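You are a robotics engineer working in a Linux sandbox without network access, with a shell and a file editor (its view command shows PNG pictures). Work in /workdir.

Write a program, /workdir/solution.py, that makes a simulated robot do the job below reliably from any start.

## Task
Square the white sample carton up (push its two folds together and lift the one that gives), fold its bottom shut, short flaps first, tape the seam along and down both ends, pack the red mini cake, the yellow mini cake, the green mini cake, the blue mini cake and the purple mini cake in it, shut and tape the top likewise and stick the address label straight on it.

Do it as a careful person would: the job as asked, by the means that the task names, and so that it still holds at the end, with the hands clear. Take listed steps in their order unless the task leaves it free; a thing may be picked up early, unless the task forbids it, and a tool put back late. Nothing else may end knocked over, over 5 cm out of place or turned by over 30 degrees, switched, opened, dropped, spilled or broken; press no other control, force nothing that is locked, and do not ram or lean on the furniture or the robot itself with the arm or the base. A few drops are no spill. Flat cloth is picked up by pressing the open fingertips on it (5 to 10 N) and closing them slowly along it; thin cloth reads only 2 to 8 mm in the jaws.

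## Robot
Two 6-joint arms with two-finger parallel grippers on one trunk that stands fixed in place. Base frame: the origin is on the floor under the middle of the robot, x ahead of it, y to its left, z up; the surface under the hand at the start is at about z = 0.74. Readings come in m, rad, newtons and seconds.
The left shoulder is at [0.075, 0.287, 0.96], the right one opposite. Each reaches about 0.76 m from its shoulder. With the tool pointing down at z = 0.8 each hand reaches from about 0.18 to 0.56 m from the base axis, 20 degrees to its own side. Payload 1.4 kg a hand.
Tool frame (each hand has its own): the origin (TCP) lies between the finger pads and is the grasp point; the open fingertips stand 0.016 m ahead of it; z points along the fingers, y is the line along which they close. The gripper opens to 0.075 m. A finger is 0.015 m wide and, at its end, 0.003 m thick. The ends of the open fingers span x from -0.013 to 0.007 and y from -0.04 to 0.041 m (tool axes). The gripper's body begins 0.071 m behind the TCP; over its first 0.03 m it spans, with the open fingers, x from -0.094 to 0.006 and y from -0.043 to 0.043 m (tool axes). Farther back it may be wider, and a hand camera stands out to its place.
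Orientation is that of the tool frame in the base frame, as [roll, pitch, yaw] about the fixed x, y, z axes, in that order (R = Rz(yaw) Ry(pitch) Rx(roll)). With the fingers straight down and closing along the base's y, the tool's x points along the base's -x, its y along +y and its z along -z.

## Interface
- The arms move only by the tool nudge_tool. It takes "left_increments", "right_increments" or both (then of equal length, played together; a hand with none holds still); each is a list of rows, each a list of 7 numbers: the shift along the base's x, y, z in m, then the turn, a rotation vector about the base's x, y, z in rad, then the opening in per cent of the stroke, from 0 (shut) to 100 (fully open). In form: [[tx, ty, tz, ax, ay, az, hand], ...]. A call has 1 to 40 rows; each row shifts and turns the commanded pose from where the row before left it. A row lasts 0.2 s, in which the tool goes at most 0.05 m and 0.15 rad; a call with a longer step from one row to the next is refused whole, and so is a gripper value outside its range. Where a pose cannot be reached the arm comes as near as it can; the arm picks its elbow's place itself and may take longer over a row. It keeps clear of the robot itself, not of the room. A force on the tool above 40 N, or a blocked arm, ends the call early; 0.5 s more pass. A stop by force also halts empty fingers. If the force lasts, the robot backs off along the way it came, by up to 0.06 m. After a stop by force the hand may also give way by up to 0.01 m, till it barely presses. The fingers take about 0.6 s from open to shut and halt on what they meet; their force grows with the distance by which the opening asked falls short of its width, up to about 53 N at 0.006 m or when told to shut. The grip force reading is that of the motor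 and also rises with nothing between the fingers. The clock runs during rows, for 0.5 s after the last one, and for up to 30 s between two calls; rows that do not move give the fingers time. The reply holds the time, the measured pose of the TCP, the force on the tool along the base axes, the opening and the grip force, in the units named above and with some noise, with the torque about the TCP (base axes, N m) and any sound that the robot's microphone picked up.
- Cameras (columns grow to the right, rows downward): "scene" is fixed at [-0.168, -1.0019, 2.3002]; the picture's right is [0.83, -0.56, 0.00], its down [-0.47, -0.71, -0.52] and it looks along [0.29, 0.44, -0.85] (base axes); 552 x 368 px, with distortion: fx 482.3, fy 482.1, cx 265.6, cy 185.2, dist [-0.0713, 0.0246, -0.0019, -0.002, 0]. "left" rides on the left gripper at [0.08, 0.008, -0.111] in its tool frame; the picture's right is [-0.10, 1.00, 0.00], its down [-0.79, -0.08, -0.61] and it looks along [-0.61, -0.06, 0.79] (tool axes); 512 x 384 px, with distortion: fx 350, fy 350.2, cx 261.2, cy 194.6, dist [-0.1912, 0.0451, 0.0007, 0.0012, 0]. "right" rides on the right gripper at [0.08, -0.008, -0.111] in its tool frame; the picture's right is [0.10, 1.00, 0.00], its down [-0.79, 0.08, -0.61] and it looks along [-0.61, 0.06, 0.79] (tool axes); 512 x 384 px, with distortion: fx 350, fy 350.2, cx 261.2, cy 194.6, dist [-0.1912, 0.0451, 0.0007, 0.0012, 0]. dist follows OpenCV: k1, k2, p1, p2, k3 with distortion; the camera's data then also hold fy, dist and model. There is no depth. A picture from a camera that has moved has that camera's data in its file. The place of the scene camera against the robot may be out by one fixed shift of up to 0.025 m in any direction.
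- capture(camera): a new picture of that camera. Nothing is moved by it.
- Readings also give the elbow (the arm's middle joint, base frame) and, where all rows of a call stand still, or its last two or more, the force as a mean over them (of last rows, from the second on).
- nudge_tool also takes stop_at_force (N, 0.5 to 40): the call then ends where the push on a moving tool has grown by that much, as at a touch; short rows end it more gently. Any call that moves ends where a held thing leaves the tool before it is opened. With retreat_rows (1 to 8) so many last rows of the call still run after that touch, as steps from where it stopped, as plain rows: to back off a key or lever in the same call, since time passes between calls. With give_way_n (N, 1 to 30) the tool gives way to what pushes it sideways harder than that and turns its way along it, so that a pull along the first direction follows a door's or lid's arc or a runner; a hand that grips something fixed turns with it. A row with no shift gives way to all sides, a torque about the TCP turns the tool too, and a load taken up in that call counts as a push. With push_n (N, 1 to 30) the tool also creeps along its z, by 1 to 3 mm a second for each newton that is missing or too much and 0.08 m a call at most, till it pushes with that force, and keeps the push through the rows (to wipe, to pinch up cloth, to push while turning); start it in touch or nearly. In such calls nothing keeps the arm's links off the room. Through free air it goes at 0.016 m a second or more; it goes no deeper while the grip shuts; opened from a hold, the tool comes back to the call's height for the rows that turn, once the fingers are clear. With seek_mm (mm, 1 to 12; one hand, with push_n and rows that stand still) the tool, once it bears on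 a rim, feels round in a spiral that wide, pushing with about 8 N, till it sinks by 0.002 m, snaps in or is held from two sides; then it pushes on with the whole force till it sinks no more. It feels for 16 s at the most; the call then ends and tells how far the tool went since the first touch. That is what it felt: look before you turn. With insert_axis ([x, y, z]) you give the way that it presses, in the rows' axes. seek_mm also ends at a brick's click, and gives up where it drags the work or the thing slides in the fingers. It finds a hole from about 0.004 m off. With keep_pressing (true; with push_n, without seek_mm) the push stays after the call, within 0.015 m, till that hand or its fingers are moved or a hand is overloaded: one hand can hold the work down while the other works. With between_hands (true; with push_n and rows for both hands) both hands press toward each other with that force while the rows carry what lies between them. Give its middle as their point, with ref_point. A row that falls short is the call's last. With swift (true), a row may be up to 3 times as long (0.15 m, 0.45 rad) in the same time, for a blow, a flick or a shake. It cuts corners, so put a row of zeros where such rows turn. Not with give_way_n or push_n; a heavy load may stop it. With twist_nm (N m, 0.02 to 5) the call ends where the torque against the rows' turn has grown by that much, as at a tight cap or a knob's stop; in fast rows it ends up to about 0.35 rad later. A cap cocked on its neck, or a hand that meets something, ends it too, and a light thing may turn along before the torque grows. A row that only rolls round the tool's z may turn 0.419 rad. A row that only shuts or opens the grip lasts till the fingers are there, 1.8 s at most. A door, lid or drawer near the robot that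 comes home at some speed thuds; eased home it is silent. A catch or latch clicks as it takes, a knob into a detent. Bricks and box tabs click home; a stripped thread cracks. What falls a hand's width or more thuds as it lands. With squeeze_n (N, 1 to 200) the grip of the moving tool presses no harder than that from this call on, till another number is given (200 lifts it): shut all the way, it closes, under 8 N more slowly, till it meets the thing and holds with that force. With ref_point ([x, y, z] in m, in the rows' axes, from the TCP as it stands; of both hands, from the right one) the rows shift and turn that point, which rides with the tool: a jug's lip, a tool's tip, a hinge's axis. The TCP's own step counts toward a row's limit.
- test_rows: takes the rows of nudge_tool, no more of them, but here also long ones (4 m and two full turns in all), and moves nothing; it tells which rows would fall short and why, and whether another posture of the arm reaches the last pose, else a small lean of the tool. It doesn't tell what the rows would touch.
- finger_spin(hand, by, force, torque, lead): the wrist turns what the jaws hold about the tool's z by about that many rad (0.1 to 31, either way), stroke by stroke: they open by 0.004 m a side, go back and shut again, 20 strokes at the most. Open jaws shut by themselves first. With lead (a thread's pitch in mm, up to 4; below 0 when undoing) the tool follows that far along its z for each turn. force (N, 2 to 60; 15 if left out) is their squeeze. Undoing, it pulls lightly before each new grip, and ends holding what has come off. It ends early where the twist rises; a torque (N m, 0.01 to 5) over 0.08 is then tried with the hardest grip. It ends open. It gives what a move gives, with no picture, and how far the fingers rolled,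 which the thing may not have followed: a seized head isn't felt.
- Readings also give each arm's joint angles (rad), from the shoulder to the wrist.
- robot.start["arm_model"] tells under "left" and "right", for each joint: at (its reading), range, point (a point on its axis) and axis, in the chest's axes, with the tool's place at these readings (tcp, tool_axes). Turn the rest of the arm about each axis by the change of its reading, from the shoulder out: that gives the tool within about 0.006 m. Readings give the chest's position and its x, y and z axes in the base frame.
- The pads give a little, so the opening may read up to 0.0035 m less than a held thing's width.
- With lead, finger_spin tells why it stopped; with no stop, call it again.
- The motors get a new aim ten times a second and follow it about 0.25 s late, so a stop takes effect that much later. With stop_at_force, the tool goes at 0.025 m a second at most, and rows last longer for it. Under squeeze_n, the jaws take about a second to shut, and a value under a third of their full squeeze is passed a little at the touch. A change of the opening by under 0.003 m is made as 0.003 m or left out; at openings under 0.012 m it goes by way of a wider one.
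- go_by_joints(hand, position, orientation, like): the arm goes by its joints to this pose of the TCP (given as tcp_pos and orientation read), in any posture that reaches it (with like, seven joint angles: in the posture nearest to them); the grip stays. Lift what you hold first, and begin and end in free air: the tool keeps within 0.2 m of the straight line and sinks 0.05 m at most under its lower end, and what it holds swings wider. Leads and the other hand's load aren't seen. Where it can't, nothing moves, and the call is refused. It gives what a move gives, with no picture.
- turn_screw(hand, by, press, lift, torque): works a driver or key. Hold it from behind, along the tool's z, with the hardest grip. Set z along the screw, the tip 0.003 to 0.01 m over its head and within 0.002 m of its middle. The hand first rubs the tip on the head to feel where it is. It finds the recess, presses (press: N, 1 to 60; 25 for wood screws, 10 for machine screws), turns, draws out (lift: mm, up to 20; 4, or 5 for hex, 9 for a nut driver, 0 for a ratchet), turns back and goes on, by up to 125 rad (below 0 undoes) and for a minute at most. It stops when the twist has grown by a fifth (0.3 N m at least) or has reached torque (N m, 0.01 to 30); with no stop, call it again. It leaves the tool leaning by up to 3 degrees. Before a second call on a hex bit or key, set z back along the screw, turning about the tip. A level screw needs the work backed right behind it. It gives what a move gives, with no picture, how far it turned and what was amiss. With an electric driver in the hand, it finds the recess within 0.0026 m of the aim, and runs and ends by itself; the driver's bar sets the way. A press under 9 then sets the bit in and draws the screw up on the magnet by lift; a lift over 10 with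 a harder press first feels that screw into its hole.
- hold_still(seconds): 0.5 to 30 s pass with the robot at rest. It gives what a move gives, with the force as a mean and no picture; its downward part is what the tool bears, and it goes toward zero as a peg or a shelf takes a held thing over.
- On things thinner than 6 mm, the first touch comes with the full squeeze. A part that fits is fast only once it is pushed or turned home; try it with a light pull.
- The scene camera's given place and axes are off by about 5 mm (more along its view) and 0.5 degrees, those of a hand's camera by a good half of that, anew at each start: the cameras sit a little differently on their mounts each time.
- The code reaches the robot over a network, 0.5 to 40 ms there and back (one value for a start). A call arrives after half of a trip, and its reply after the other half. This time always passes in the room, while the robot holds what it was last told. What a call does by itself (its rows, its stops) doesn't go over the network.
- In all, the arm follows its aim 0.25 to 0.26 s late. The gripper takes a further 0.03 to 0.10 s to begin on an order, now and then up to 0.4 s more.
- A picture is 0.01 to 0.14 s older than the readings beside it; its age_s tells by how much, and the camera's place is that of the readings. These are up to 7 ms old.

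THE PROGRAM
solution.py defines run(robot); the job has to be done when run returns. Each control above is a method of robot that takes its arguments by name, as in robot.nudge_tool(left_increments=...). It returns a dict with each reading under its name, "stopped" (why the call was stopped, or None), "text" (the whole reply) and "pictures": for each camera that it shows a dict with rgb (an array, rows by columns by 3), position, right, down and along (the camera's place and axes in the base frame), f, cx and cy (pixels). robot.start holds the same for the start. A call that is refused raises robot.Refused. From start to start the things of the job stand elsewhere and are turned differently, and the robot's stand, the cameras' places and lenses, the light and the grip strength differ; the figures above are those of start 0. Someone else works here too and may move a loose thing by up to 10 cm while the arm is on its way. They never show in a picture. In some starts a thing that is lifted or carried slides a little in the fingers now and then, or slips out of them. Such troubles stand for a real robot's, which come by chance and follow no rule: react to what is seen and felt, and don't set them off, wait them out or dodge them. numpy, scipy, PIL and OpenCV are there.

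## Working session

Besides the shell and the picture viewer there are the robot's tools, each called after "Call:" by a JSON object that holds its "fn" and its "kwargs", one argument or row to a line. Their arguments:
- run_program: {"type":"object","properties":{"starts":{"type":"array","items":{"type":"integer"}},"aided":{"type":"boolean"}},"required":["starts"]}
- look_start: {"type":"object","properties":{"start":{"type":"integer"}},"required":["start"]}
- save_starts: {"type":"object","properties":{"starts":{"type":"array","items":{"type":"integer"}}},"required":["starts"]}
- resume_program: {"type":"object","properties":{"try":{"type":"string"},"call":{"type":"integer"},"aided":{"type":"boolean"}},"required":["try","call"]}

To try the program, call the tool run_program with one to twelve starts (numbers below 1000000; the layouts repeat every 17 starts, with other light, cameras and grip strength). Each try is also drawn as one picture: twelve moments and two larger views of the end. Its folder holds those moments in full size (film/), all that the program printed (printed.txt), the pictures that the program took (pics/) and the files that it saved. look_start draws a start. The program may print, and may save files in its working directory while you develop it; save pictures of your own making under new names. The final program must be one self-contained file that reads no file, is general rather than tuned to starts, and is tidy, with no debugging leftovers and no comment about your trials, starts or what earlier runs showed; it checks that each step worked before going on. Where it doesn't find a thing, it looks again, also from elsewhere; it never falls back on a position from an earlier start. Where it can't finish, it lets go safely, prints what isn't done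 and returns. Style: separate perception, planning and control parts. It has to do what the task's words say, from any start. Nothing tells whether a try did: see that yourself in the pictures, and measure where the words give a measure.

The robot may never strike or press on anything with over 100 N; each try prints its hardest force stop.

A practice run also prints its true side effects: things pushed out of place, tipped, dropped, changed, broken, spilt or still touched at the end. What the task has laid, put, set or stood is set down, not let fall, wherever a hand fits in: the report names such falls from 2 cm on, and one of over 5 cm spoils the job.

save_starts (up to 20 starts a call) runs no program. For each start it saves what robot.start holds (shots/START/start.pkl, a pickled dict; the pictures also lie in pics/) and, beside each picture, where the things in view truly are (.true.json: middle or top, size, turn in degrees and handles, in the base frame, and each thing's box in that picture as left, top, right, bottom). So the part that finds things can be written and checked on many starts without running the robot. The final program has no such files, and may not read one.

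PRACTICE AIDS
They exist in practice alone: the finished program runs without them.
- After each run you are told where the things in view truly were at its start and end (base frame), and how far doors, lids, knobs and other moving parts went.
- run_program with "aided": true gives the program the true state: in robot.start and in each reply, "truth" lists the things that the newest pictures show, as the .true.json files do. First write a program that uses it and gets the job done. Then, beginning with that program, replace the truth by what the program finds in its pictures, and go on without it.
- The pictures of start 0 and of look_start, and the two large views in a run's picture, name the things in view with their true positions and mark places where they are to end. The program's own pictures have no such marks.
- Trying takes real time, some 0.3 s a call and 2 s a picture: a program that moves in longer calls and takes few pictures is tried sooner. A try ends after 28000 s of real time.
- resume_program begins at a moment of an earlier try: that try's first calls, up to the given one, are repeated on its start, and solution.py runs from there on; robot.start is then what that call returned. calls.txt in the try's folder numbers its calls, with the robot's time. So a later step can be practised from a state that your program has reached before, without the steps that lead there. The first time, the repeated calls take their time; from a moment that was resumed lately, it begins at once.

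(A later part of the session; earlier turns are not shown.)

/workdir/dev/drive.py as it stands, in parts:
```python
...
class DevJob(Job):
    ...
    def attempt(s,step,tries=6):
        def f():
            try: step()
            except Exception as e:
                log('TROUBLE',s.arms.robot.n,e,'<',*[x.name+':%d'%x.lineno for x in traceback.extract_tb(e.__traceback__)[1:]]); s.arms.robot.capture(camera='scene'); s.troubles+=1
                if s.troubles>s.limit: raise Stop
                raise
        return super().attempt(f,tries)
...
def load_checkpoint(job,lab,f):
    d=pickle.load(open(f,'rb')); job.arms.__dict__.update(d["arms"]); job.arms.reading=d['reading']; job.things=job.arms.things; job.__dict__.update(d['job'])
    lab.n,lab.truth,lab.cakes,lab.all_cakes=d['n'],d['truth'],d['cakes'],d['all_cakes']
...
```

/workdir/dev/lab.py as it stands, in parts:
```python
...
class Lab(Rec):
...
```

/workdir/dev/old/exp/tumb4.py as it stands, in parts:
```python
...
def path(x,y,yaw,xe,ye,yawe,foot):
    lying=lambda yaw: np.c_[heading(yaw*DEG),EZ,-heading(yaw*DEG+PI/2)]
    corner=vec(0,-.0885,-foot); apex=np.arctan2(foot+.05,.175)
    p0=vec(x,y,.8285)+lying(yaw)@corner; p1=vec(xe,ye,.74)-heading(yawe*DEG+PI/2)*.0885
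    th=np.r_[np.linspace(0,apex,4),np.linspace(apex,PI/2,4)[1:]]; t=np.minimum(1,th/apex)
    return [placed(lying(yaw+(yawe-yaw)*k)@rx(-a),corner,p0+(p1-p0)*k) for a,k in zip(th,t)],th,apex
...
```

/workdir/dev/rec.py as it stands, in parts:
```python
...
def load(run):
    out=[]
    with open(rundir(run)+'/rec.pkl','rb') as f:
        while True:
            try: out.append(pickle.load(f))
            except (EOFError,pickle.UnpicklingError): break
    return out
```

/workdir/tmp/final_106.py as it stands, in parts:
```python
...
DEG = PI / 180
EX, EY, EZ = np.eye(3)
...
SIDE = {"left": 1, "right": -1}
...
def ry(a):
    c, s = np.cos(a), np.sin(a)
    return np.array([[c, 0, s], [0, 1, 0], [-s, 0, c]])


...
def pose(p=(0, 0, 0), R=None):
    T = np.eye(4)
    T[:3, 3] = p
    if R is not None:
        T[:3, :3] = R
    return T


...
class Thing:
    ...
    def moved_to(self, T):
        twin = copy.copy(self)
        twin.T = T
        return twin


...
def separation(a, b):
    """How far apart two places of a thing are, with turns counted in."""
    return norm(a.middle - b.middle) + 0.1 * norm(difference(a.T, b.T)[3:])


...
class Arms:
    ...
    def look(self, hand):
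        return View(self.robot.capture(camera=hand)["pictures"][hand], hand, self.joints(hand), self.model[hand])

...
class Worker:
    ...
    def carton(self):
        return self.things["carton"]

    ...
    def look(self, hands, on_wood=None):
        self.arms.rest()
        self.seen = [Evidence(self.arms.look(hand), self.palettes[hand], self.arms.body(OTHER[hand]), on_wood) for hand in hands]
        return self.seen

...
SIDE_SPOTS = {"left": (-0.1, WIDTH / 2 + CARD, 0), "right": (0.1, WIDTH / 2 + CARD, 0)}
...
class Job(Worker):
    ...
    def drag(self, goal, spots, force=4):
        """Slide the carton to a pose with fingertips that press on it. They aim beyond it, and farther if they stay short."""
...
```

View /workdir/tmp/abc.png

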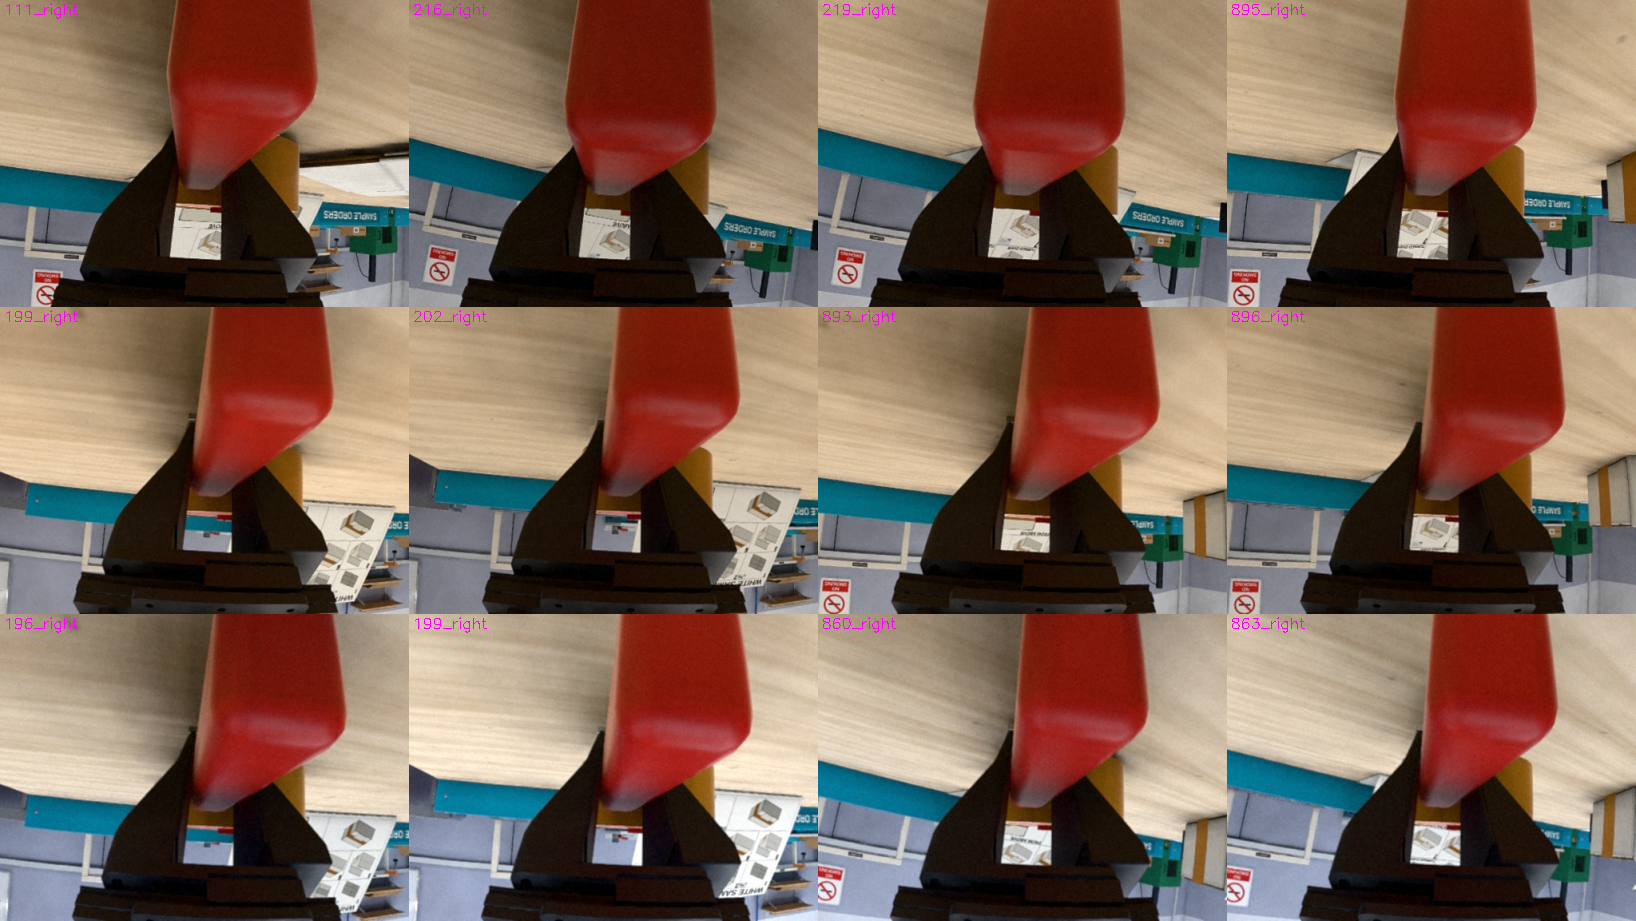

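```bash
cd /workdir/dev; ls /workdir/runs/099_start391/ck_* /workdir/runs/105_start391/ck_* /workdir/runs/096_start360/ck_* 2>/dev/null | xargs -n1 basename | tr '\n' ' '; sed -n '/^def run/,$p' drive.py; sed -n 155,215p job.py; sed -n 164,176p plans.py; grep -n "def first_fit" -A22 search.py; grep -n "def drag_to_site" -A22 job.py
```

```text
ck_051_upend.pkl ck_090_upend.pkl ck_094_upend.pkl ck_115_upend.pkl ck_128_bottom.pkl ck_141_bottom.pkl ck_159_bottom.pkl ck_176_bottom.pkl ck_206_bottom.pkl ck_224_bottom.pkl ck_236_bottom.pkl ck_305_bottom.pkl ck_308_turn.pkl ck_316_turn.pkl ck_329_turn.pkl ck_340_turn.pkl ck_352_red.pkl ck_378_yellow.pkl ck_405_green.pkl ck_433_blue.pkl ck_459_purple.pkl ck_502_top.pkl ck_520_top.pkl ck_537_top.pkl ck_568_top.pkl ck_586_top.pkl ck_599_top.pkl ck_669_top.pkl ck_672_label.pkl ck_676_label.pkl ck_716_end.pkl ck_051_upend.pkl ck_074_upend.pkl ck_082_upend.pkl ck_086_upend.pkl ck_108_upend.pkl ck_116_upend.pkl ck_124_upend.pkl ck_132_upend.pkl ck_148_upend.pkl ck_163_upend.pkl ck_178_upend.pkl ck_193_upend.pkl ck_208_upend.pkl ck_157_upend.pkl ck_175_upend.pkl ck_185_upend.pkl def run(robot,ck=None,until=None,limit=5):
    lab=Lab(robot); t0=time.time()
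    if ck:
        class S: start=pickle.load(open(ck,'rb'))['reading']
        job=DevJob(S); job.arms.robot=lab; load_checkpoint(job,lab,ck); job.look(SIDE)
    else: job=DevJob(lab)
    job.limit=limit; steps=job.steps(); last=NAMES.index(until)+1 if until else len(steps)
    try:
        while job.stage<last and job.attempt(steps[job.stage][1]):
            log('DONE',lab.n,NAMES[job.stage],'t=%.0f real=%.0f cpu=%.0f'%(job.arms.reading['time'],time.time()-t0,time.process_time())); job.stage+=1; checkpoint(job)
        if job.stage==len(steps): job.attempt(job.return_gun,3); job.park(*SIDE)
        print('reached',(NAMES+['end'])[job.stage])
    except (Exception,Stop) as e:
        isinstance(e,Stop) or log(traceback.format_exc()); print('FAILED',lab.n,NAMES[min(job.stage,10)],repr(e))

    def square(self, tolerance=4 * DEG):
        """Square the lying carton up, holding it over for longer each time that it springs back too far."""
        for seconds in (6, 10, 20):
            if self.carton.shear < tolerance:
                break
            if self.carton.shear > 78 * DEG:
                self.make_room()
            else:
                self.clear(squaring_zone(self.arms, self.carton, self.carton))
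            flat, angle = self.carton, 90 - self.carton.shear / DEG
            self.guesses = [lying_carton(*footing(flat), shear) for shear in (0, 45 * DEG, FLAT)]
            try:
                self.buckle(flat) if angle < 12 else self.meet_fold(flat, angle)
                self.lean_over(flat, seconds)
            except Failure:
                self.leave_folds(flat)
                raise
            self.see_carton()
        confirm(abs(self.carton.shear) < 12 * DEG, "the carton is not square")

    def stand_up(self, foot):
        """Roll the lying carton by its upper flap onto its far end, which is `foot` from its middle."""
        self.drag_to_site(functools.partial(plan_rising_site, foot=foot), SIDE_SPOTS)
        arms, carton = self.arms, self.carton
        meet, path, merit, standing = plan_stand_up(arms, carton, standing_site(arms, STANDING_YAW), foot)
        require(merit, "stand the carton up")
        arms.travel({"left": PARK["left"], "right": drawn_back(meet, FLAP_ENTRY)}, 0.05)
        self.arrive("right", meet, speed=0.06)
        self.go("right", Step(between(meet, path[0], 0.5), opening=0.02), Step(path[0], opening=0), rest=3, speed=0.05)
        confirm(0.0012 < arms.width("right") < 0.009, "the right hand has missed the flap")
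        self.guesses = [standing.folded({FAR_FLAP: -10 * DEG}), carton]
        self.go("right", *[raised(T, -0.004 * (k >= 4)) for k, T in enumerate(path)][1:], speed=0.06, rest=1)
        arms.grip("right", 0.05)
        self.go("right", drawn_back(path[-1], 0.045), speed=0.08)
        confirm(not self.see_carton().lies, "the carton has fallen back")

    def lay_down(self):
        """Tip the upside-down carton onto its far wall."""
        arms = self.arms
        self.drag_to_site(plan_turning_site, TOP_SPOTS)
        path, merit, lying_down = plan_lay_down(arms, self.carton)
        require(merit, "lay the carton down")
        arms.travel({"left": PARK["left"], "right": raised(path[0], 0.04)}, 0)
        self.arrive("right", raised(path[0], 0.008), speed=0.06)
        arms.bias["right"] = (arms.aimed("right") - raised(path[0], 0.008))[:3, 3]
        self.guesses = [lying_down.moved_to(shifted(lying_down.T, 0.05 * lying_down.T[:3, 2])), self.carton]
        arms.track([{"right": [Step(T, -force * EZ)]} for T, force in zip(path, (4, 4, 3, 2, 1.5))], np.eye(3)[:2], speed=0.04)
        self.go("right", *[shifted(T, arms.bias["right"]) for T in path[5:]], speed=0.03)
        confirm(self.see_carton().lies, "the carton has not tipped over")

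    def upend(self):
        """Stand the squared carton on its top flaps."""
        if self.carton.lies:
            self.square()
            self.drag_to_site(functools.partial(plan_rising_site, foot=HEIGHT / 2 + FLAP), SIDE_SPOTS)
            self.square(8 * DEG)
            self.stand_up(HEIGHT / 2 + FLAP)

    def turn_over(self):
        """Stand the carton on its taped bottom."""

def plan_rising_site(arms, carton, foot):
    """The lying carton at the nearest place where it can be stood up. While both its ends are open, a drag to the side would shear it."""
    stand = standing_site(arms, STANDING_YAW)
    if carton.other_end().shut:
        sites = [pose((x, y, carton.T[2, 3]), lying(yaw * DEG))
                 for x in np.arange(0.36, 0.53, 0.02) for y in np.arange(-0.29, -0.14, 0.02) for yaw in (-100, -90, -80)]
    else:
        sites = [carton.T @ pose(shift * EZ, ry(turn)) for shift in around(0.08, 0.008) for turn in around(21 * DEG, 7 * DEG)]
    tests = (lambda site: room_for(arms, site.points(19)), lambda site: plan_stand_up(arms, site, stand, foot)[2])
    return first_fit(carton, [carton.moved_to(site) for site in sites], tests, "stand the carton up", -0.01, 0.1)


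23:def first_fit(here, sites, tests, what, to_stay=0.05, to_go=0.14):
24-    """The thing where it is, or else at the nearest of the sites, if its least merit in the tests is enough; else the best of them."""
25-    found = (-9, here)
26-    for site in [here] + sorted(sites, key=lambda site: separation(site, here)):
27-        merit = 9
28-        for test in tests:
29-            if merit > found[0]:
30-                merit = min(merit, test(site))
31-        if merit > found[0]:
32-            found = (merit, site)
33-        if merit > (to_stay if site is here else to_go):
34-            break
35-    require(found[0], what)
36-    return here if separation(found[1], here) < 0.013 else found[1]
37-
38-
39-def roomiest(merits, step=1):
40-    """Merits by (waypoint, manner, setting): one manner, and a setting at each waypoint that changes by little.
41-    Returns the manner, the settings and their least merit."""
42-    cost = np.exp(-np.clip(merits, -0.5, 0.5) / 0.06)
43-    settings = np.arange(merits.shape[2])
44-    change = np.abs(settings[:, None] - settings)
45-    change = np.where(change > step, 1e9, 0.003 * change ** 2)
51:    def drag_to_site(self, plan, spots, force=4):
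52-        """Drag the carton till the plan for its site leaves it where it is."""
53-        for _ in range(3):
54-            there = plan(self.arms, self.carton)
55-            if there is self.carton:
56-                break
57-            self.drag(there.T, spots, force)
58-
59-    def make_room(self):
60-        """Bring the flat carton to where it can be squared, and the loose things out of its way."""
61-        for enough in (0.06, 0.04, 0.02, 0, -0.02, -0.03):
62-            flat = self.carton
63-            there = plan_squaring_site(self.arms, flat, enough)
64-            self.clear(squaring_zone(self.arms, flat, there))
65-            if there is not flat:
66-                self.drag(there.T, {"left": (-0.15, 0.004, 0), "right": (0.11, 0.004, 0)}, 7)
67-            elif separation(self.see_carton(), flat) < 0.02:
68-                return
69-        raise Failure("the flat carton does not come to its place")
70-
71-    def on_fold(self, flat, slack=0.022):
72-        """Check that the right fingertip has not sunk inside the arc of the fold."""
73-        foot = tf(on_table(*footing(flat)), (LENGTH / 2, 0, 0))
```

```bash
cd /workdir; cat > solution.py <<'E'
import sys
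sys.path.insert(0,'/workdir/dev')
from drive import *
def run(robot):
    ck='/workdir/runs/096_start360/ck_115_upend.pkl'
    lab=Lab(robot)
    class S: start=pickle.load(open(ck,'rb'))['reading']
    job=DevJob(S); job.arms.robot=lab; load_checkpoint(job,lab,ck); job.look(SIDE); job.limit=5; job.creased=True
    for shift,turn in ((-0.04,14),(0.05,-21)):
        c=job.carton; aim=c.moved_to(c.T@pose(shift*EZ,ry(turn*DEG)))
        job.drag(aim.T,SIDE_SPOTS,4)
        print('shear %.1f -> %.1f, left to go %.3f of %.3f'%(c.shear/DEG,job.carton.shear/DEG,separation(job.carton,aim),separation(c,aim)))
    print(job.attempt(job.upend), job.carton.lies, job.carton.shear/DEG)
E
```

```text
(no output)
```

Call:
{"fn": "resume_program", "kwargs": {
  "try": "096_start360",
  "call": 115,
  "aided": true
}}

```text
start 360: the program ran to its end; ended at 246 s after 30 calls; force stops 0; side effects: none; picture: runs/110_start360/film.png
truly, at the start (base frame, m): white sample carton middle [0.372, -0.214, 0.742], turned -88.0 degrees; mini cake middle [0.294, 0.19, 0.76], turned 18.0 degrees; white sample carton inside top [0.327, -0.216, 0.828], turned -88.0 degrees; mini cake middle [0.327, 0.031, 0.76], turned -106.0 degrees; mini cake middle [0.42, -0.016, 0.76], turned -171.0 degrees; mini cake middle [0.541, -0.087, 0.76], turned 9.0 degrees; mini cake middle [0.376, 0.221, 0.76], turned -108.0 degrees; address label middle [0.537, 0.071, 0.815], turned -88.0 degrees; white sample carton left bottom flap middle [0.28, -0.183, 0.749], turned to 0.0 degrees (shut 90.0, open 0.0); white sample carton left wall middle [0.37, -0.179, 0.749], turned to 2.0 degrees (shut 90.0, open 0.0); white sample carton front bottom flap middle [0.278, -0.218,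 0.742], turned to 0.0 degrees (shut 90.0, open 0.0); white sample carton left top flap middle [0.46, -0.175, 0.749], turned to 0.0 degrees (shut 90.0, open 0.0); white sample carton front top flap middle [0.465, -0.21, 0.742], turned to 0.0 degrees (shut 90.0, open 0.0); label feeder middle [0.563, 0.072, 0.777], turned -88.0 degrees; white sample carton back bottom flap middle [0.285, -0.388, 0.752], turned to 0.0 degrees (shut 90.0, open 0.0); white sample carton back wall middle [0.379, -0.384, 0.752], turned to 178.0 degrees (shut 90.0, open 0.0)
truly, at the end (base frame, m): white sample carton middle [0.322, -0.245, 0.876], turned -71.0 degrees; mini cake middle [0.294, 0.19, 0.76], turned 18.0 degrees; white sample carton inside top [0.404, -0.217, 0.921], turned -71.0 degrees; mini cake middle [0.327, 0.031, 0.76], turned -106.0 degrees; mini cake middle [0.419, 0.026, 0.76], turned 174.0 degrees; mini cake middle [0.376, 0.221, 0.76], turned -108.0 degrees; address label middle [0.537, 0.071, 0.815], turned -88.0 degrees; white sample carton left bottom flap middle [0.367, -0.111, 0.966], turned to 0.0 degrees (shut 90.0, open 0.0); white sample carton front bottom flap middle [0.323, -0.245, 0.97], turned to 0.9 degrees (shut 90.0, open 0.0); white sample carton right bottom flap middle [0.447, -0.341, 0.966], turned to -0.0 degrees (shut 90.0, open 0.0); white sample carton left wall middle [0.367, -0.111, 0.876], turned to 83.1 degrees (shut 90.0, open 0.0); white sample carton back bottom flap middle [0.488, -0.208, 0.97], turned to 4.6 degrees (shut 90.0, open 0.0); white sample carton right wall middle [0.447, -0.341, 0.876], turned to 83.1 degrees (shut 90.0, open 0.0); white sample carton left top flap middle [0.367, -0.111, 0.787], turned to 0.0 degrees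 (shut 90.0, open 0.0); white sample carton back wall middle [0.491, -0.207, 0.876], turned to 96.9 degrees (shut 90.0, open 0.0); white sample carton front top flap middle [0.324, -0.245, 0.783], turned to 2.2 degrees (shut 90.0, open 0.0)
truly, parts that move: white sample carton left bottom flap turns from 90 (shut) to 0 (open) degrees: 0 at the start, 0 to 0 on the way, 0 at the end; white sample carton left wall turns from 90 (shut) to 0 (open) degrees: 2 at the start, 2 to 135 on the way, 83.1 at the end; white sample carton front bottom flap turns from 90 (shut) to 0 (open) degrees: 0 at the start, 0 to 1 on the way, 0.9 at the end; white sample carton left top flap turns from 90 (shut) to 0 (open) degrees: 0 at the start, 0 to 0 on the way, 0 at the end; white sample carton front top flap turns from 90 (shut) to 0 (open) degrees: 0 at the start, 0 to 2.2 on the way, 2.2 at the end; white sample carton back bottom flap turns from 90 (shut) to 0 (open) degrees: 0 at the start, -12.5 to 18.3 on the way, 4.6 at the end; white sample carton back wall turns from 90 (shut) to 0 (open) degrees: 178 at the start, 45 to 178 on the way, 96.9 at the end; white sample carton right bottom flap turns from 90 (shut) to 0 (open) degrees: -0 at the start, -0 to -0 on the way, -0 at the end
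shear 0.0 -> 0.0, left to go 0.019 of 0.064
shear 0.0 -> 1.3, left to go 0.016 of 0.087
True False 5.333333333333333
```

```bash
cd /workdir; cp tmp/final_106.py solution.py; ls runs/110*/pics/*.png | xargs -n1 basename | tr '\n' ' '
```

```text
137_right.png 139_left.png 140_right.png 148_left.png 149_right.png 157_left.png 158_right.png 170_left.png 171_right.png 
```

```bash
cd /workdir; cmp solution.py tmp/final_106.py && echo final-in-place
```

```text
final-in-place
```

Call:
{"fn": "run_program", "kwargs": {
  "starts": [5002,5003,5004,5005,5006,5007,5008,5012,5013,5014,5015,5016]
}}

```text
start 5002: the program ran to its end; ended at 1360 s after 767 calls; force stops 0; side effects: none; picture: runs/111_start5002/film.png
truly, at the start (base frame, m): white sample carton middle [0.49, -0.233, 0.742], turned -90.0 degrees; mini cake middle [0.442, 0.24, 0.76], turned 81.0 degrees; white sample carton inside top [0.446, -0.233, 0.828], turned -90.0 degrees; mini cake middle [0.579, 0.186, 0.76], turned -65.0 degrees; mini cake middle [0.355, -0.013, 0.76], turned 168.0 degrees; mini cake middle [0.531, -0.04, 0.76], turned 149.0 degrees; mini cake middle [0.351, 0.26, 0.76], turned -73.0 degrees; address label middle [0.611, 0.07, 0.815], turned -92.0 degrees; white sample carton left bottom flap middle [0.4, -0.198, 0.749], turned to 0.0 degrees (shut 90.0, open 0.0); white sample carton front bottom flap middle [0.396, -0.233, 0.742], turned to 0.0 degrees (shut 90.0, open 0.0); white sample carton left wall middle [0.49, -0.198, 0.749], turned to 2.0 degrees (shut 90.0, open 0.0); white sample carton left top flap middle [0.58, -0.198, 0.749], turned to 0.0 degrees (shut 90.0, open 0.0); white sample carton back bottom flap middle [0.396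, -0.403, 0.752], turned to 0.0 degrees (shut 90.0, open 0.0); white sample carton front top flap middle [0.584, -0.233, 0.742], turned to 0.0 degrees (shut 90.0, open 0.0); white sample carton right bottom flap middle [0.4, -0.438, 0.745], turned to -0.0 degrees (shut 90.0, open 0.0); white sample carton back wall middle [0.49, -0.403, 0.752], turned to 178.0 degrees (shut 90.0, open 0.0)
truly, at the end (base frame, m): white sample carton middle [0.528, -0.167, 0.792], turned -53.0 degrees; address label middle [0.447, -0.21, 0.845], turned -141.0 degrees; white sample carton back top flap middle [0.425, -0.247, 0.843], turned to 90.2 degrees (shut 90.0, open 0.0); white sample carton back wall middle [0.391, -0.273, 0.792], turned to 90.7 degrees (shut 90.0, open 0.0); white sample carton right top flap middle [0.507, -0.283, 0.839], turned to 90.0 degrees (shut 90.0, open 0.0); white sample carton left top flap middle [0.413, -0.157, 0.839], turned to 90.0 degrees (shut 90.0, open 0.0); white sample carton right wall middle [0.533, -0.317, 0.792], turned to 89.3 degrees (shut 90.0, open 0.0); white sample carton front top flap middle [0.494, -0.193, 0.843], turned to 90.2 degrees (shut 90.0, open 0.0); red tape gun middle [0.477, -0.618, 0.769], turned 7.0 degrees
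truly, parts that move: white sample carton left bottom flap turns from 90 (shut) to 0 (open) degrees: 0 at the start, -0.5 to 100.6 on the way, 89.7 at the end; white sample carton front bottom flap turns from 90 (shut) to 0 (open) degrees: 0 at the start, -53.5 to 90.3 on the way, 90 at the end; white sample carton left wall turns from 90 (shut) to 0 (open) degrees: 2 at the start, 2 to 133.7 on the way, 89.3 at the end; white sample carton left top flap turns from 90 (shut) to 0 (open) degrees: 0 at the start, -0.6 to 101.5 on the way, 90 at the end; white sample carton back bottom flap turns from 90 (shut) to 0 (open) degrees: 0 at the start, -42.7 to 90.3 on the way, 90 at the end; white sample carton front top flap turns from 90 (shut) to 0 (open) degrees: 0 at the start, -52.3 to 90.3 on the way, 90.2 at the end; white sample carton right bottom flap turns from 90 (shut) to 0 (open) degrees: -0 at the start, -0 to 148.9 on the way, 89.7 at the end; white sample carton back wall turns from 90 (shut) to 0 (open) degrees: 178 at the start, 46.3 to 178 on the way, 90.7 at the end
The carton is packed, taped and labelled.

start 5003: the program ran to its end; ended at 1459 s after 805 calls; force stops 1, the hardest at 40 N; side effects: none; picture: runs/111_start5003/film.png
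truly, at the start (base frame, m): white sample carton middle [0.549, -0.247, 0.742], turned -110.0 degrees; mini cake middle [0.39, 0.066, 0.76], turned 1.0 degrees; white sample carton inside top [0.507, -0.232, 0.828], turned -110.0 degrees; mini cake middle [0.657, 0.17, 0.76], turned 126.0 degrees; mini cake middle [0.385, -0.093, 0.76], turned -87.0 degrees; mini cake middle [0.557, 0.041, 0.76], turned -45.0 degrees; mini cake middle [0.519, -0.05, 0.76], turned 107.0 degrees; address label middle [0.673, -0.009, 0.815], turned -82.0 degrees; white sample carton front bottom flap middle [0.46, -0.215, 0.742], turned to 0.0 degrees (shut 90.0, open 0.0); white sample carton left bottom flap middle [0.476, -0.183, 0.749], turned to 0.0 degrees (shut 90.0, open 0.0); white sample carton back bottom flap middle [0.403, -0.375, 0.752], turned to 0.0 degrees (shut 90.0, open 0.0); white sample carton left wall middle [0.561, -0.214, 0.749], turned to 2.0 degrees (shut 90.0, open 0.0); white sample carton back wall middle [0.492, -0.407, 0.752], turned to 178.0 degrees (shut 90.0, open 0.0); white sample carton left top flap middle [0.645, -0.244, 0.749], turned to 0.0 degrees (shut 90.0, open 0.0); white sample carton front top flap middle [0.637, -0.278, 0.742], turned to 0.0 degrees (shut 90.0, open 0.0); white sample carton back top flap middle [0.58, -0.438, 0.752], turned to 0.0 degrees (shut 90.0, open 0.0)
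truly, at the end (base frame, m): white sample carton middle [0.522, -0.172, 0.792], turned -53.0 degrees; address label middle [0.445, -0.206, 0.845], turned -142.0 degrees; white sample carton back top flap middle [0.418, -0.251, 0.843], turned to 90.2 degrees (shut 90.0, open 0.0); white sample carton back wall middle [0.383, -0.277, 0.792], turned to 90.3 degrees (shut 90.0, open 0.0); white sample carton right top flap middle [0.5, -0.287, 0.839], turned to 90.0 degrees (shut 90.0, open 0.0); white sample carton left top flap middle [0.405, -0.161, 0.839], turned to 90.0 degrees (shut 90.0, open 0.0); white sample carton right wall middle [0.526, -0.322, 0.792], turned to 89.7 degrees (shut 90.0, open 0.0); white sample carton front top flap middle [0.487, -0.198, 0.843], turned to 90.2 degrees (shut 90.0, open 0.0)
truly, parts that move: white sample carton front bottom flap turns from 90 (shut) to 0 (open) degrees: 0 at the start, -52.8 to 90.3 on the way, 90 at the end; white sample carton left bottom flap turns from 90 (shut) to 0 (open) degrees: 0 at the start, 0 to 102.3 on the way, 89.7 at the end; white sample carton back bottom flap turns from 90 (shut) to 0 (open) degrees: 0 at the start, -52.2 to 90.3 on the way, 90 at the end; white sample carton left wall turns from 90 (shut) to 0 (open) degrees: 2 at the start, 2 to 135 on the way, 89.7 at the end; white sample carton back wall turns from 90 (shut) to 0 (open) degrees: 178 at the start, 45 to 178 on the way, 90.3 at the end; white sample carton left top flap turns from 90 (shut) to 0 (open) degrees: 0 at the start, 0 to 103.6 on the way, 90 at the end; white sample carton front top flap turns from 90 (shut) to 0 (open) degrees: 0 at the start, -42.6 to 90.3 on the way, 90.2 at the end; white sample carton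 back top flap turns from 90 (shut) to 0 (open) degrees: 0 at the start, -52.8 to 90.3 on the way, 90.2 at the end
The carton is packed, taped and labelled.

start 5004: the program ran to its end; ended at 1325 s after 744 calls; force stops 0; side effects: none; picture: runs/111_start5004/film.png
truly, at the start (base frame, m): white sample carton middle [0.376, -0.136, 0.742], turned -96.0 degrees; mini cake middle [0.357, 0.289, 0.76], turned 117.0 degrees; mini cake middle [0.503, 0.012, 0.76], turned -90.0 degrees; mini cake middle [0.316, 0.186, 0.76], turned 63.0 degrees; mini cake middle [0.276, 0.281, 0.76], turned 81.0 degrees; mini cake middle [0.423, 0.139, 0.76], turned 176.0 degrees; address label middle [0.537, 0.115, 0.815], turned -96.0 degrees; white sample carton right bottom flap middle [0.267, -0.331, 0.745], turned to -0.0 degrees (shut 90.0, open 0.0); white sample carton back bottom flap middle [0.266, -0.295, 0.752], turned to 0.0 degrees (shut 90.0, open 0.0); white sample carton back wall middle [0.36, -0.305, 0.752], turned to 178.0 degrees (shut 90.0, open 0.0); red tape gun middle [0.363, -0.562, 0.769], turned 4.0 degrees; white sample carton back top flap middle [0.453, -0.314, 0.752], turned to 0.0 degrees (shut 90.0, open 0.0); label feeder middle [0.563, 0.112, 0.777], turned -96.0 degrees; white sample carton front bottom flap middle [0.283, -0.126, 0.742], turned to 0.0 degrees (shut 90.0, open 0.0); white sample carton left bottom flap middle [0.29, -0.092, 0.749], turned to 0.0 degrees (shut 90.0, open 0.0); white sample carton left wall middle [0.38, -0.101, 0.749], turned to 2.0 degrees (shut 90.0, open 0.0)
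truly, at the end (base frame, m): white sample carton middle [0.512, -0.174, 0.792], turned -54.0 degrees; address label middle [0.43, -0.208, 0.845], turned -142.0 degrees; white sample carton back top flap middle [0.406, -0.251, 0.843], turned to 90.2 degrees (shut 90.0, open 0.0); red tape gun middle [0.363, -0.564, 0.769], turned 4.0 degrees; white sample carton back wall middle [0.371, -0.276, 0.792], turned to 90.3 degrees (shut 90.0, open 0.0); white sample carton right top flap middle [0.487, -0.289, 0.839], turned to 90.0 degrees (shut 90.0, open 0.0); white sample carton left top flap middle [0.396, -0.161, 0.839], turned to 90.0 degrees (shut 90.0, open 0.0); white sample carton right wall middle [0.512, -0.324, 0.792], turned to 89.7 degrees (shut 90.0, open 0.0); white sample carton front top flap middle [0.477, -0.199, 0.843], turned to 90.2 degrees (shut 90.0, open 0.0)
truly, parts that move: white sample carton right bottom flap turns from 90 (shut) to 0 (open) degrees: -0 at the start, -1.8 to 152.7 on the way, 89.7 at the end; white sample carton back bottom flap turns from 90 (shut) to 0 (open) degrees: 0 at the start, -43.2 to 90.3 on the way, 90 at the end; white sample carton back wall turns from 90 (shut) to 0 (open) degrees: 178 at the start, 45.9 to 178 on the way, 90.3 at the end; white sample carton back top flap turns from 90 (shut) to 0 (open) degrees: 0 at the start, -52.2 to 90.3 on the way, 90.2 at the end; white sample carton front bottom flap turns from 90 (shut) to 0 (open) degrees: 0 at the start, -52.8 to 90.3 on the way, 90 at the end; white sample carton left bottom flap turns from 90 (shut) to 0 (open) degrees: 0 at the start, 0 to 102.9 on the way, 89.7 at the end; white sample carton left wall turns from 90 (shut) to 0 (open) degrees: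 2 at the start, 2 to 134.1 on the way, 89.7 at the end; white sample carton left top flap turns from 90 (shut) to 0 (open) degrees: 0 at the start, -0.4 to 101.2 on the way, 90 at the end
The carton is packed, taped and labelled.

start 5005: the program ran to its end; ended at 1391 s after 770 calls; force stops 0; side effects: none; picture: runs/111_start5005/film.png
truly, at the start (base frame, m): mini cake middle [0.514, 0.272, 0.76], turned 101.0 degrees; white sample carton inside top [0.418, -0.198, 0.828], turned -88.0 degrees; mini cake middle [0.694, -0.135, 0.76], turned 163.0 degrees; mini cake middle [0.533, 0.008, 0.76], turned -174.0 degrees; mini cake middle [0.452, 0.108, 0.76], turned -46.0 degrees; mini cake middle [0.412, 0.203, 0.76], turned 156.0 degrees; address label middle [0.631, 0.082, 0.815], turned -91.0 degrees; white sample carton back bottom flap middle [0.373, -0.369, 0.752], turned to 0.0 degrees (shut 90.0, open 0.0); white sample carton back wall middle [0.467, -0.366, 0.752], turned to 178.0 degrees (shut 90.0, open 0.0); white sample carton front bottom flap middle [0.369, -0.199, 0.742], turned to 0.0 degrees (shut 90.0, open 0.0); white sample carton back top flap middle [0.561, -0.364, 0.752], turned to 0.0 degrees (shut 90.0, open 0.0); white sample carton left bottom flap middle [0.372, -0.164, 0.749], turned to 0.0 degrees (shut 90.0, open 0.0); red tape gun middle [0.593, -0.584, 0.769], turned 13.0 degrees; white sample carton left wall middle [0.462, -0.162, 0.749], turned to 2.0 degrees (shut 90.0, open 0.0)
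truly, at the end (base frame, m): white sample carton middle [0.525, -0.17, 0.792], turned -54.0 degrees; address label middle [0.444, -0.213, 0.845], turned -143.0 degrees; white sample carton back top flap middle [0.419, -0.247, 0.843], turned to 90.2 degrees (shut 90.0, open 0.0); white sample carton back wall middle [0.384, -0.272, 0.792], turned to 90.2 degrees (shut 90.0, open 0.0); white sample carton right top flap middle [0.501, -0.285, 0.839], turned to 89.9 degrees (shut 90.0, open 0.0); white sample carton left top flap middle [0.409, -0.157, 0.839], turned to 89.9 degrees (shut 90.0, open 0.0); white sample carton right wall middle [0.526, -0.32, 0.792], turned to 89.8 degrees (shut 90.0, open 0.0); white sample carton front top flap middle [0.49, -0.195, 0.843], turned to 90.0 degrees (shut 90.0, open 0.0)
truly, parts that move: white sample carton back bottom flap turns from 90 (shut) to 0 (open) degrees: 0 at the start, -42.2 to 90.3 on the way, 90 at the end; white sample carton back wall turns from 90 (shut) to 0 (open) degrees: 178 at the start, 45 to 178 on the way, 90.2 at the end; white sample carton front bottom flap turns from 90 (shut) to 0 (open) degrees: 0 at the start, -53.1 to 90.3 on the way, 90 at the end; white sample carton back top flap turns from 90 (shut) to 0 (open) degrees: 0 at the start, -52.5 to 90.3 on the way, 90.2 at the end; white sample carton left bottom flap turns from 90 (shut) to 0 (open) degrees: 0 at the start, 0 to 101.3 on the way, 89.7 at the end; white sample carton left wall turns from 90 (shut) to 0 (open) degrees: 2 at the start, 2 to 135 on the way, 89.8 at the end; white sample carton left top flap turns from 90 (shut) to 0 (open) degrees: 0 at the start, 0 to 100.5 on the way, 89.9 at the end; white sample carton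 front top flap turns from 90 (shut) to 0 (open) degrees: 0 at the start, -52.1 to 90.3 on the way, 90 at the end
The carton is packed, taped and labelled.

start 5006: the program ran to its end; ended at 1354 s after 757 calls; force stops 0; side effects: none; picture: runs/111_start5006/film.png
truly, at the start (base frame, m): white sample carton middle [0.396, -0.335, 0.742], turned -112.0 degrees; mini cake middle [0.322, 0.082, 0.76], turned -167.0 degrees; white sample carton inside top [0.355, -0.318, 0.828], turned -112.0 degrees; mini cake middle [0.431, 0.119, 0.76], turned -127.0 degrees; mini cake middle [0.339, -0.095, 0.76], turned -124.0 degrees; mini cake middle [0.41, 0.03, 0.76], turned -85.0 degrees; mini cake middle [0.506, -0.151, 0.76], turned 79.0 degrees; address label middle [0.577, 0.021, 0.815], turned -122.0 degrees; white sample carton left bottom flap middle [0.327, -0.268, 0.749], turned to 0.0 degrees (shut 90.0, open 0.0); white sample carton front bottom flap middle [0.31, -0.299, 0.742], turned to 0.0 degrees (shut 90.0, open 0.0); white sample carton left wall middle [0.41, -0.302, 0.749], turned to 2.0 degrees (shut 90.0, open 0.0); white sample carton back bottom flap middle [0.245, -0.456, 0.752], turned to 0.0 degrees (shut 90.0, open 0.0); white sample carton left top flap middle [0.493, -0.336, 0.749], turned to 0.0 degrees (shut 90.0, open 0.0); white sample carton front top flap middle [0.483, -0.37, 0.742], turned to 0.0 degrees (shut 90.0, open 0.0); white sample carton back wall middle [0.332, -0.492, 0.752], turned to 178.0 degrees (shut 90.0, open 0.0); white sample carton right bottom flap middle [0.235, -0.49, 0.745], turned to -0.0 degrees (shut 90.0, open 0.0)
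truly, at the end (base frame, m): white sample carton middle [0.514, -0.171, 0.792], turned -53.0 degrees; address label middle [0.434, -0.211, 0.845], turned -142.0 degrees; white sample carton back top flap middle [0.41, -0.249, 0.843], turned to 90.2 degrees (shut 90.0, open 0.0); white sample carton back wall middle [0.375, -0.275, 0.792], turned to 90.1 degrees (shut 90.0, open 0.0); white sample carton right top flap middle [0.492, -0.286, 0.839], turned to 90.0 degrees (shut 90.0, open 0.0); white sample carton left top flap middle [0.398, -0.16, 0.839], turned to 90.0 degrees (shut 90.0, open 0.0); white sample carton right wall middle [0.517, -0.32, 0.792], turned to 89.9 degrees (shut 90.0, open 0.0); white sample carton front top flap middle [0.48, -0.197, 0.843], turned to 90.2 degrees (shut 90.0, open 0.0); red tape gun middle [0.361, -0.715, 0.769], turned -4.0 degrees
truly, parts that move: white sample carton left bottom flap turns from 90 (shut) to 0 (open) degrees: 0 at the start, -0.2 to 101.6 on the way, 89.7 at the end; white sample carton front bottom flap turns from 90 (shut) to 0 (open) degrees: 0 at the start, -52.8 to 90.3 on the way, 90 at the end; white sample carton left wall turns from 90 (shut) to 0 (open) degrees: 2 at the start, 2 to 135 on the way, 89.9 at the end; white sample carton back bottom flap turns from 90 (shut) to 0 (open) degrees: 0 at the start, -52.9 to 90.3 on the way, 90 at the end; white sample carton left top flap turns from 90 (shut) to 0 (open) degrees: 0 at the start, 0 to 100 on the way, 90 at the end; white sample carton front top flap turns from 90 (shut) to 0 (open) degrees: 0 at the start, -52.9 to 90.3 on the way, 90.2 at the end; white sample carton back wall turns from 90 (shut) to 0 (open) degrees: 178 at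 the start, 45 to 178 on the way, 90.1 at the end; white sample carton right bottom flap turns from 90 (shut) to 0 (open) degrees: -0 at the start, -0.1 to 151.3 on the way, 89.7 at the end
The carton is packed, taped and labelled.

start 5007: the program ran to its end; ended at 1302 s after 723 calls; force stops 0; side effects: so navy was dropped, not set down; mini cake was let fall 18 cm into its place; picture: runs/111_start5007/film.png
truly, at the start (base frame, m): white sample carton middle [0.408, -0.235, 0.742], turned -82.0 degrees; mini cake middle [0.455, 0.237, 0.76], turned 4.0 degrees; white sample carton inside top [0.364, -0.242, 0.828], turned -82.0 degrees; mini cake middle [0.386, 0.041, 0.76], turned -41.0 degrees; mini cake middle [0.357, -0.054, 0.76], turned -102.0 degrees; mini cake middle [0.361, 0.155, 0.76], turned -80.0 degrees; mini cake middle [0.557, -0.014, 0.76], turned 79.0 degrees; address label middle [0.567, 0.132, 0.815], turned -62.0 degrees; white sample carton left bottom flap middle [0.315, -0.213, 0.749], turned to 0.0 degrees (shut 90.0, open 0.0); white sample carton left wall middle [0.404, -0.201, 0.749], turned to 2.0 degrees (shut 90.0, open 0.0); white sample carton front bottom flap middle [0.315, -0.248, 0.742], turned to 0.0 degrees (shut 90.0, open 0.0); white sample carton left top flap middle [0.493, -0.188, 0.749], turned to 0.0 degrees (shut 90.0, open 0.0); white sample carton front top flap middle [0.501, -0.222, 0.742], turned to 0.0 degrees (shut 90.0, open 0.0); white sample carton back bottom flap middle [0.339, -0.417, 0.752], turned to 0.0 degrees (shut 90.0, open 0.0); white sample carton back wall middle [0.432, -0.404, 0.752], turned to 178.0 degrees (shut 90.0, open 0.0); white sample carton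 right bottom flap middle [0.348, -0.451, 0.745], turned to -0.0 degrees (shut 90.0, open 0.0)
truly, at the end (base frame, m): white sample carton middle [0.521, -0.169, 0.792], turned -58.0 degrees; address label middle [0.441, -0.201, 0.845], turned -147.0 degrees; white sample carton back top flap middle [0.41, -0.239, 0.843], turned to 90.2 degrees (shut 90.0, open 0.0); white sample carton back wall middle [0.374, -0.262, 0.792], turned to 90.1 degrees (shut 90.0, open 0.0); white sample carton right top flap middle [0.49, -0.282, 0.839], turned to 90.0 degrees (shut 90.0, open 0.0); white sample carton right wall middle [0.513, -0.318, 0.792], turned to 89.9 degrees (shut 90.0, open 0.0); white sample carton left top flap middle [0.405, -0.149, 0.839], turned to 90.0 degrees (shut 90.0, open 0.0); white sample carton front top flap middle [0.484, -0.192, 0.843], turned to 90.2 degrees (shut 90.0, open 0.0)
truly, parts that move: white sample carton left bottom flap turns from 90 (shut) to 0 (open) degrees: 0 at the start, 0 to 99.7 on the way, 89.7 at the end; white sample carton left wall turns from 90 (shut) to 0 (open) degrees: 2 at the start, 2 to 135 on the way, 89.9 at the end; white sample carton front bottom flap turns from 90 (shut) to 0 (open) degrees: 0 at the start, -52.8 to 90.3 on the way, 90 at the end; white sample carton left top flap turns from 90 (shut) to 0 (open) degrees: 0 at the start, -0.4 to 98.8 on the way, 90 at the end; white sample carton front top flap turns from 90 (shut) to 0 (open) degrees: 0 at the start, -52.3 to 90.3 on the way, 90.2 at the end; white sample carton back bottom flap turns from 90 (shut) to 0 (open) degrees: 0 at the start, -42.4 to 90.3 on the way, 90 at the end; white sample carton back wall turns from 90 (shut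) to 0 (open) degrees: 178 at the start, 45 to 178 on the way, 90.1 at the end; white sample carton right bottom flap turns from 90 (shut) to 0 (open) degrees: -0 at the start, -0 to 152.7 on the way, 89.7 at the end
Trouble: an arm was stopped on its way: stopped in row 24 (right hand): the held thing left the tool; the commanded pose is now the measured one.
The carton is packed, taped and labelled.

start 5008: the program ran to its end; ended at 1340 s after 764 calls; force stops 0; side effects: none; picture: runs/111_start5008/film.png
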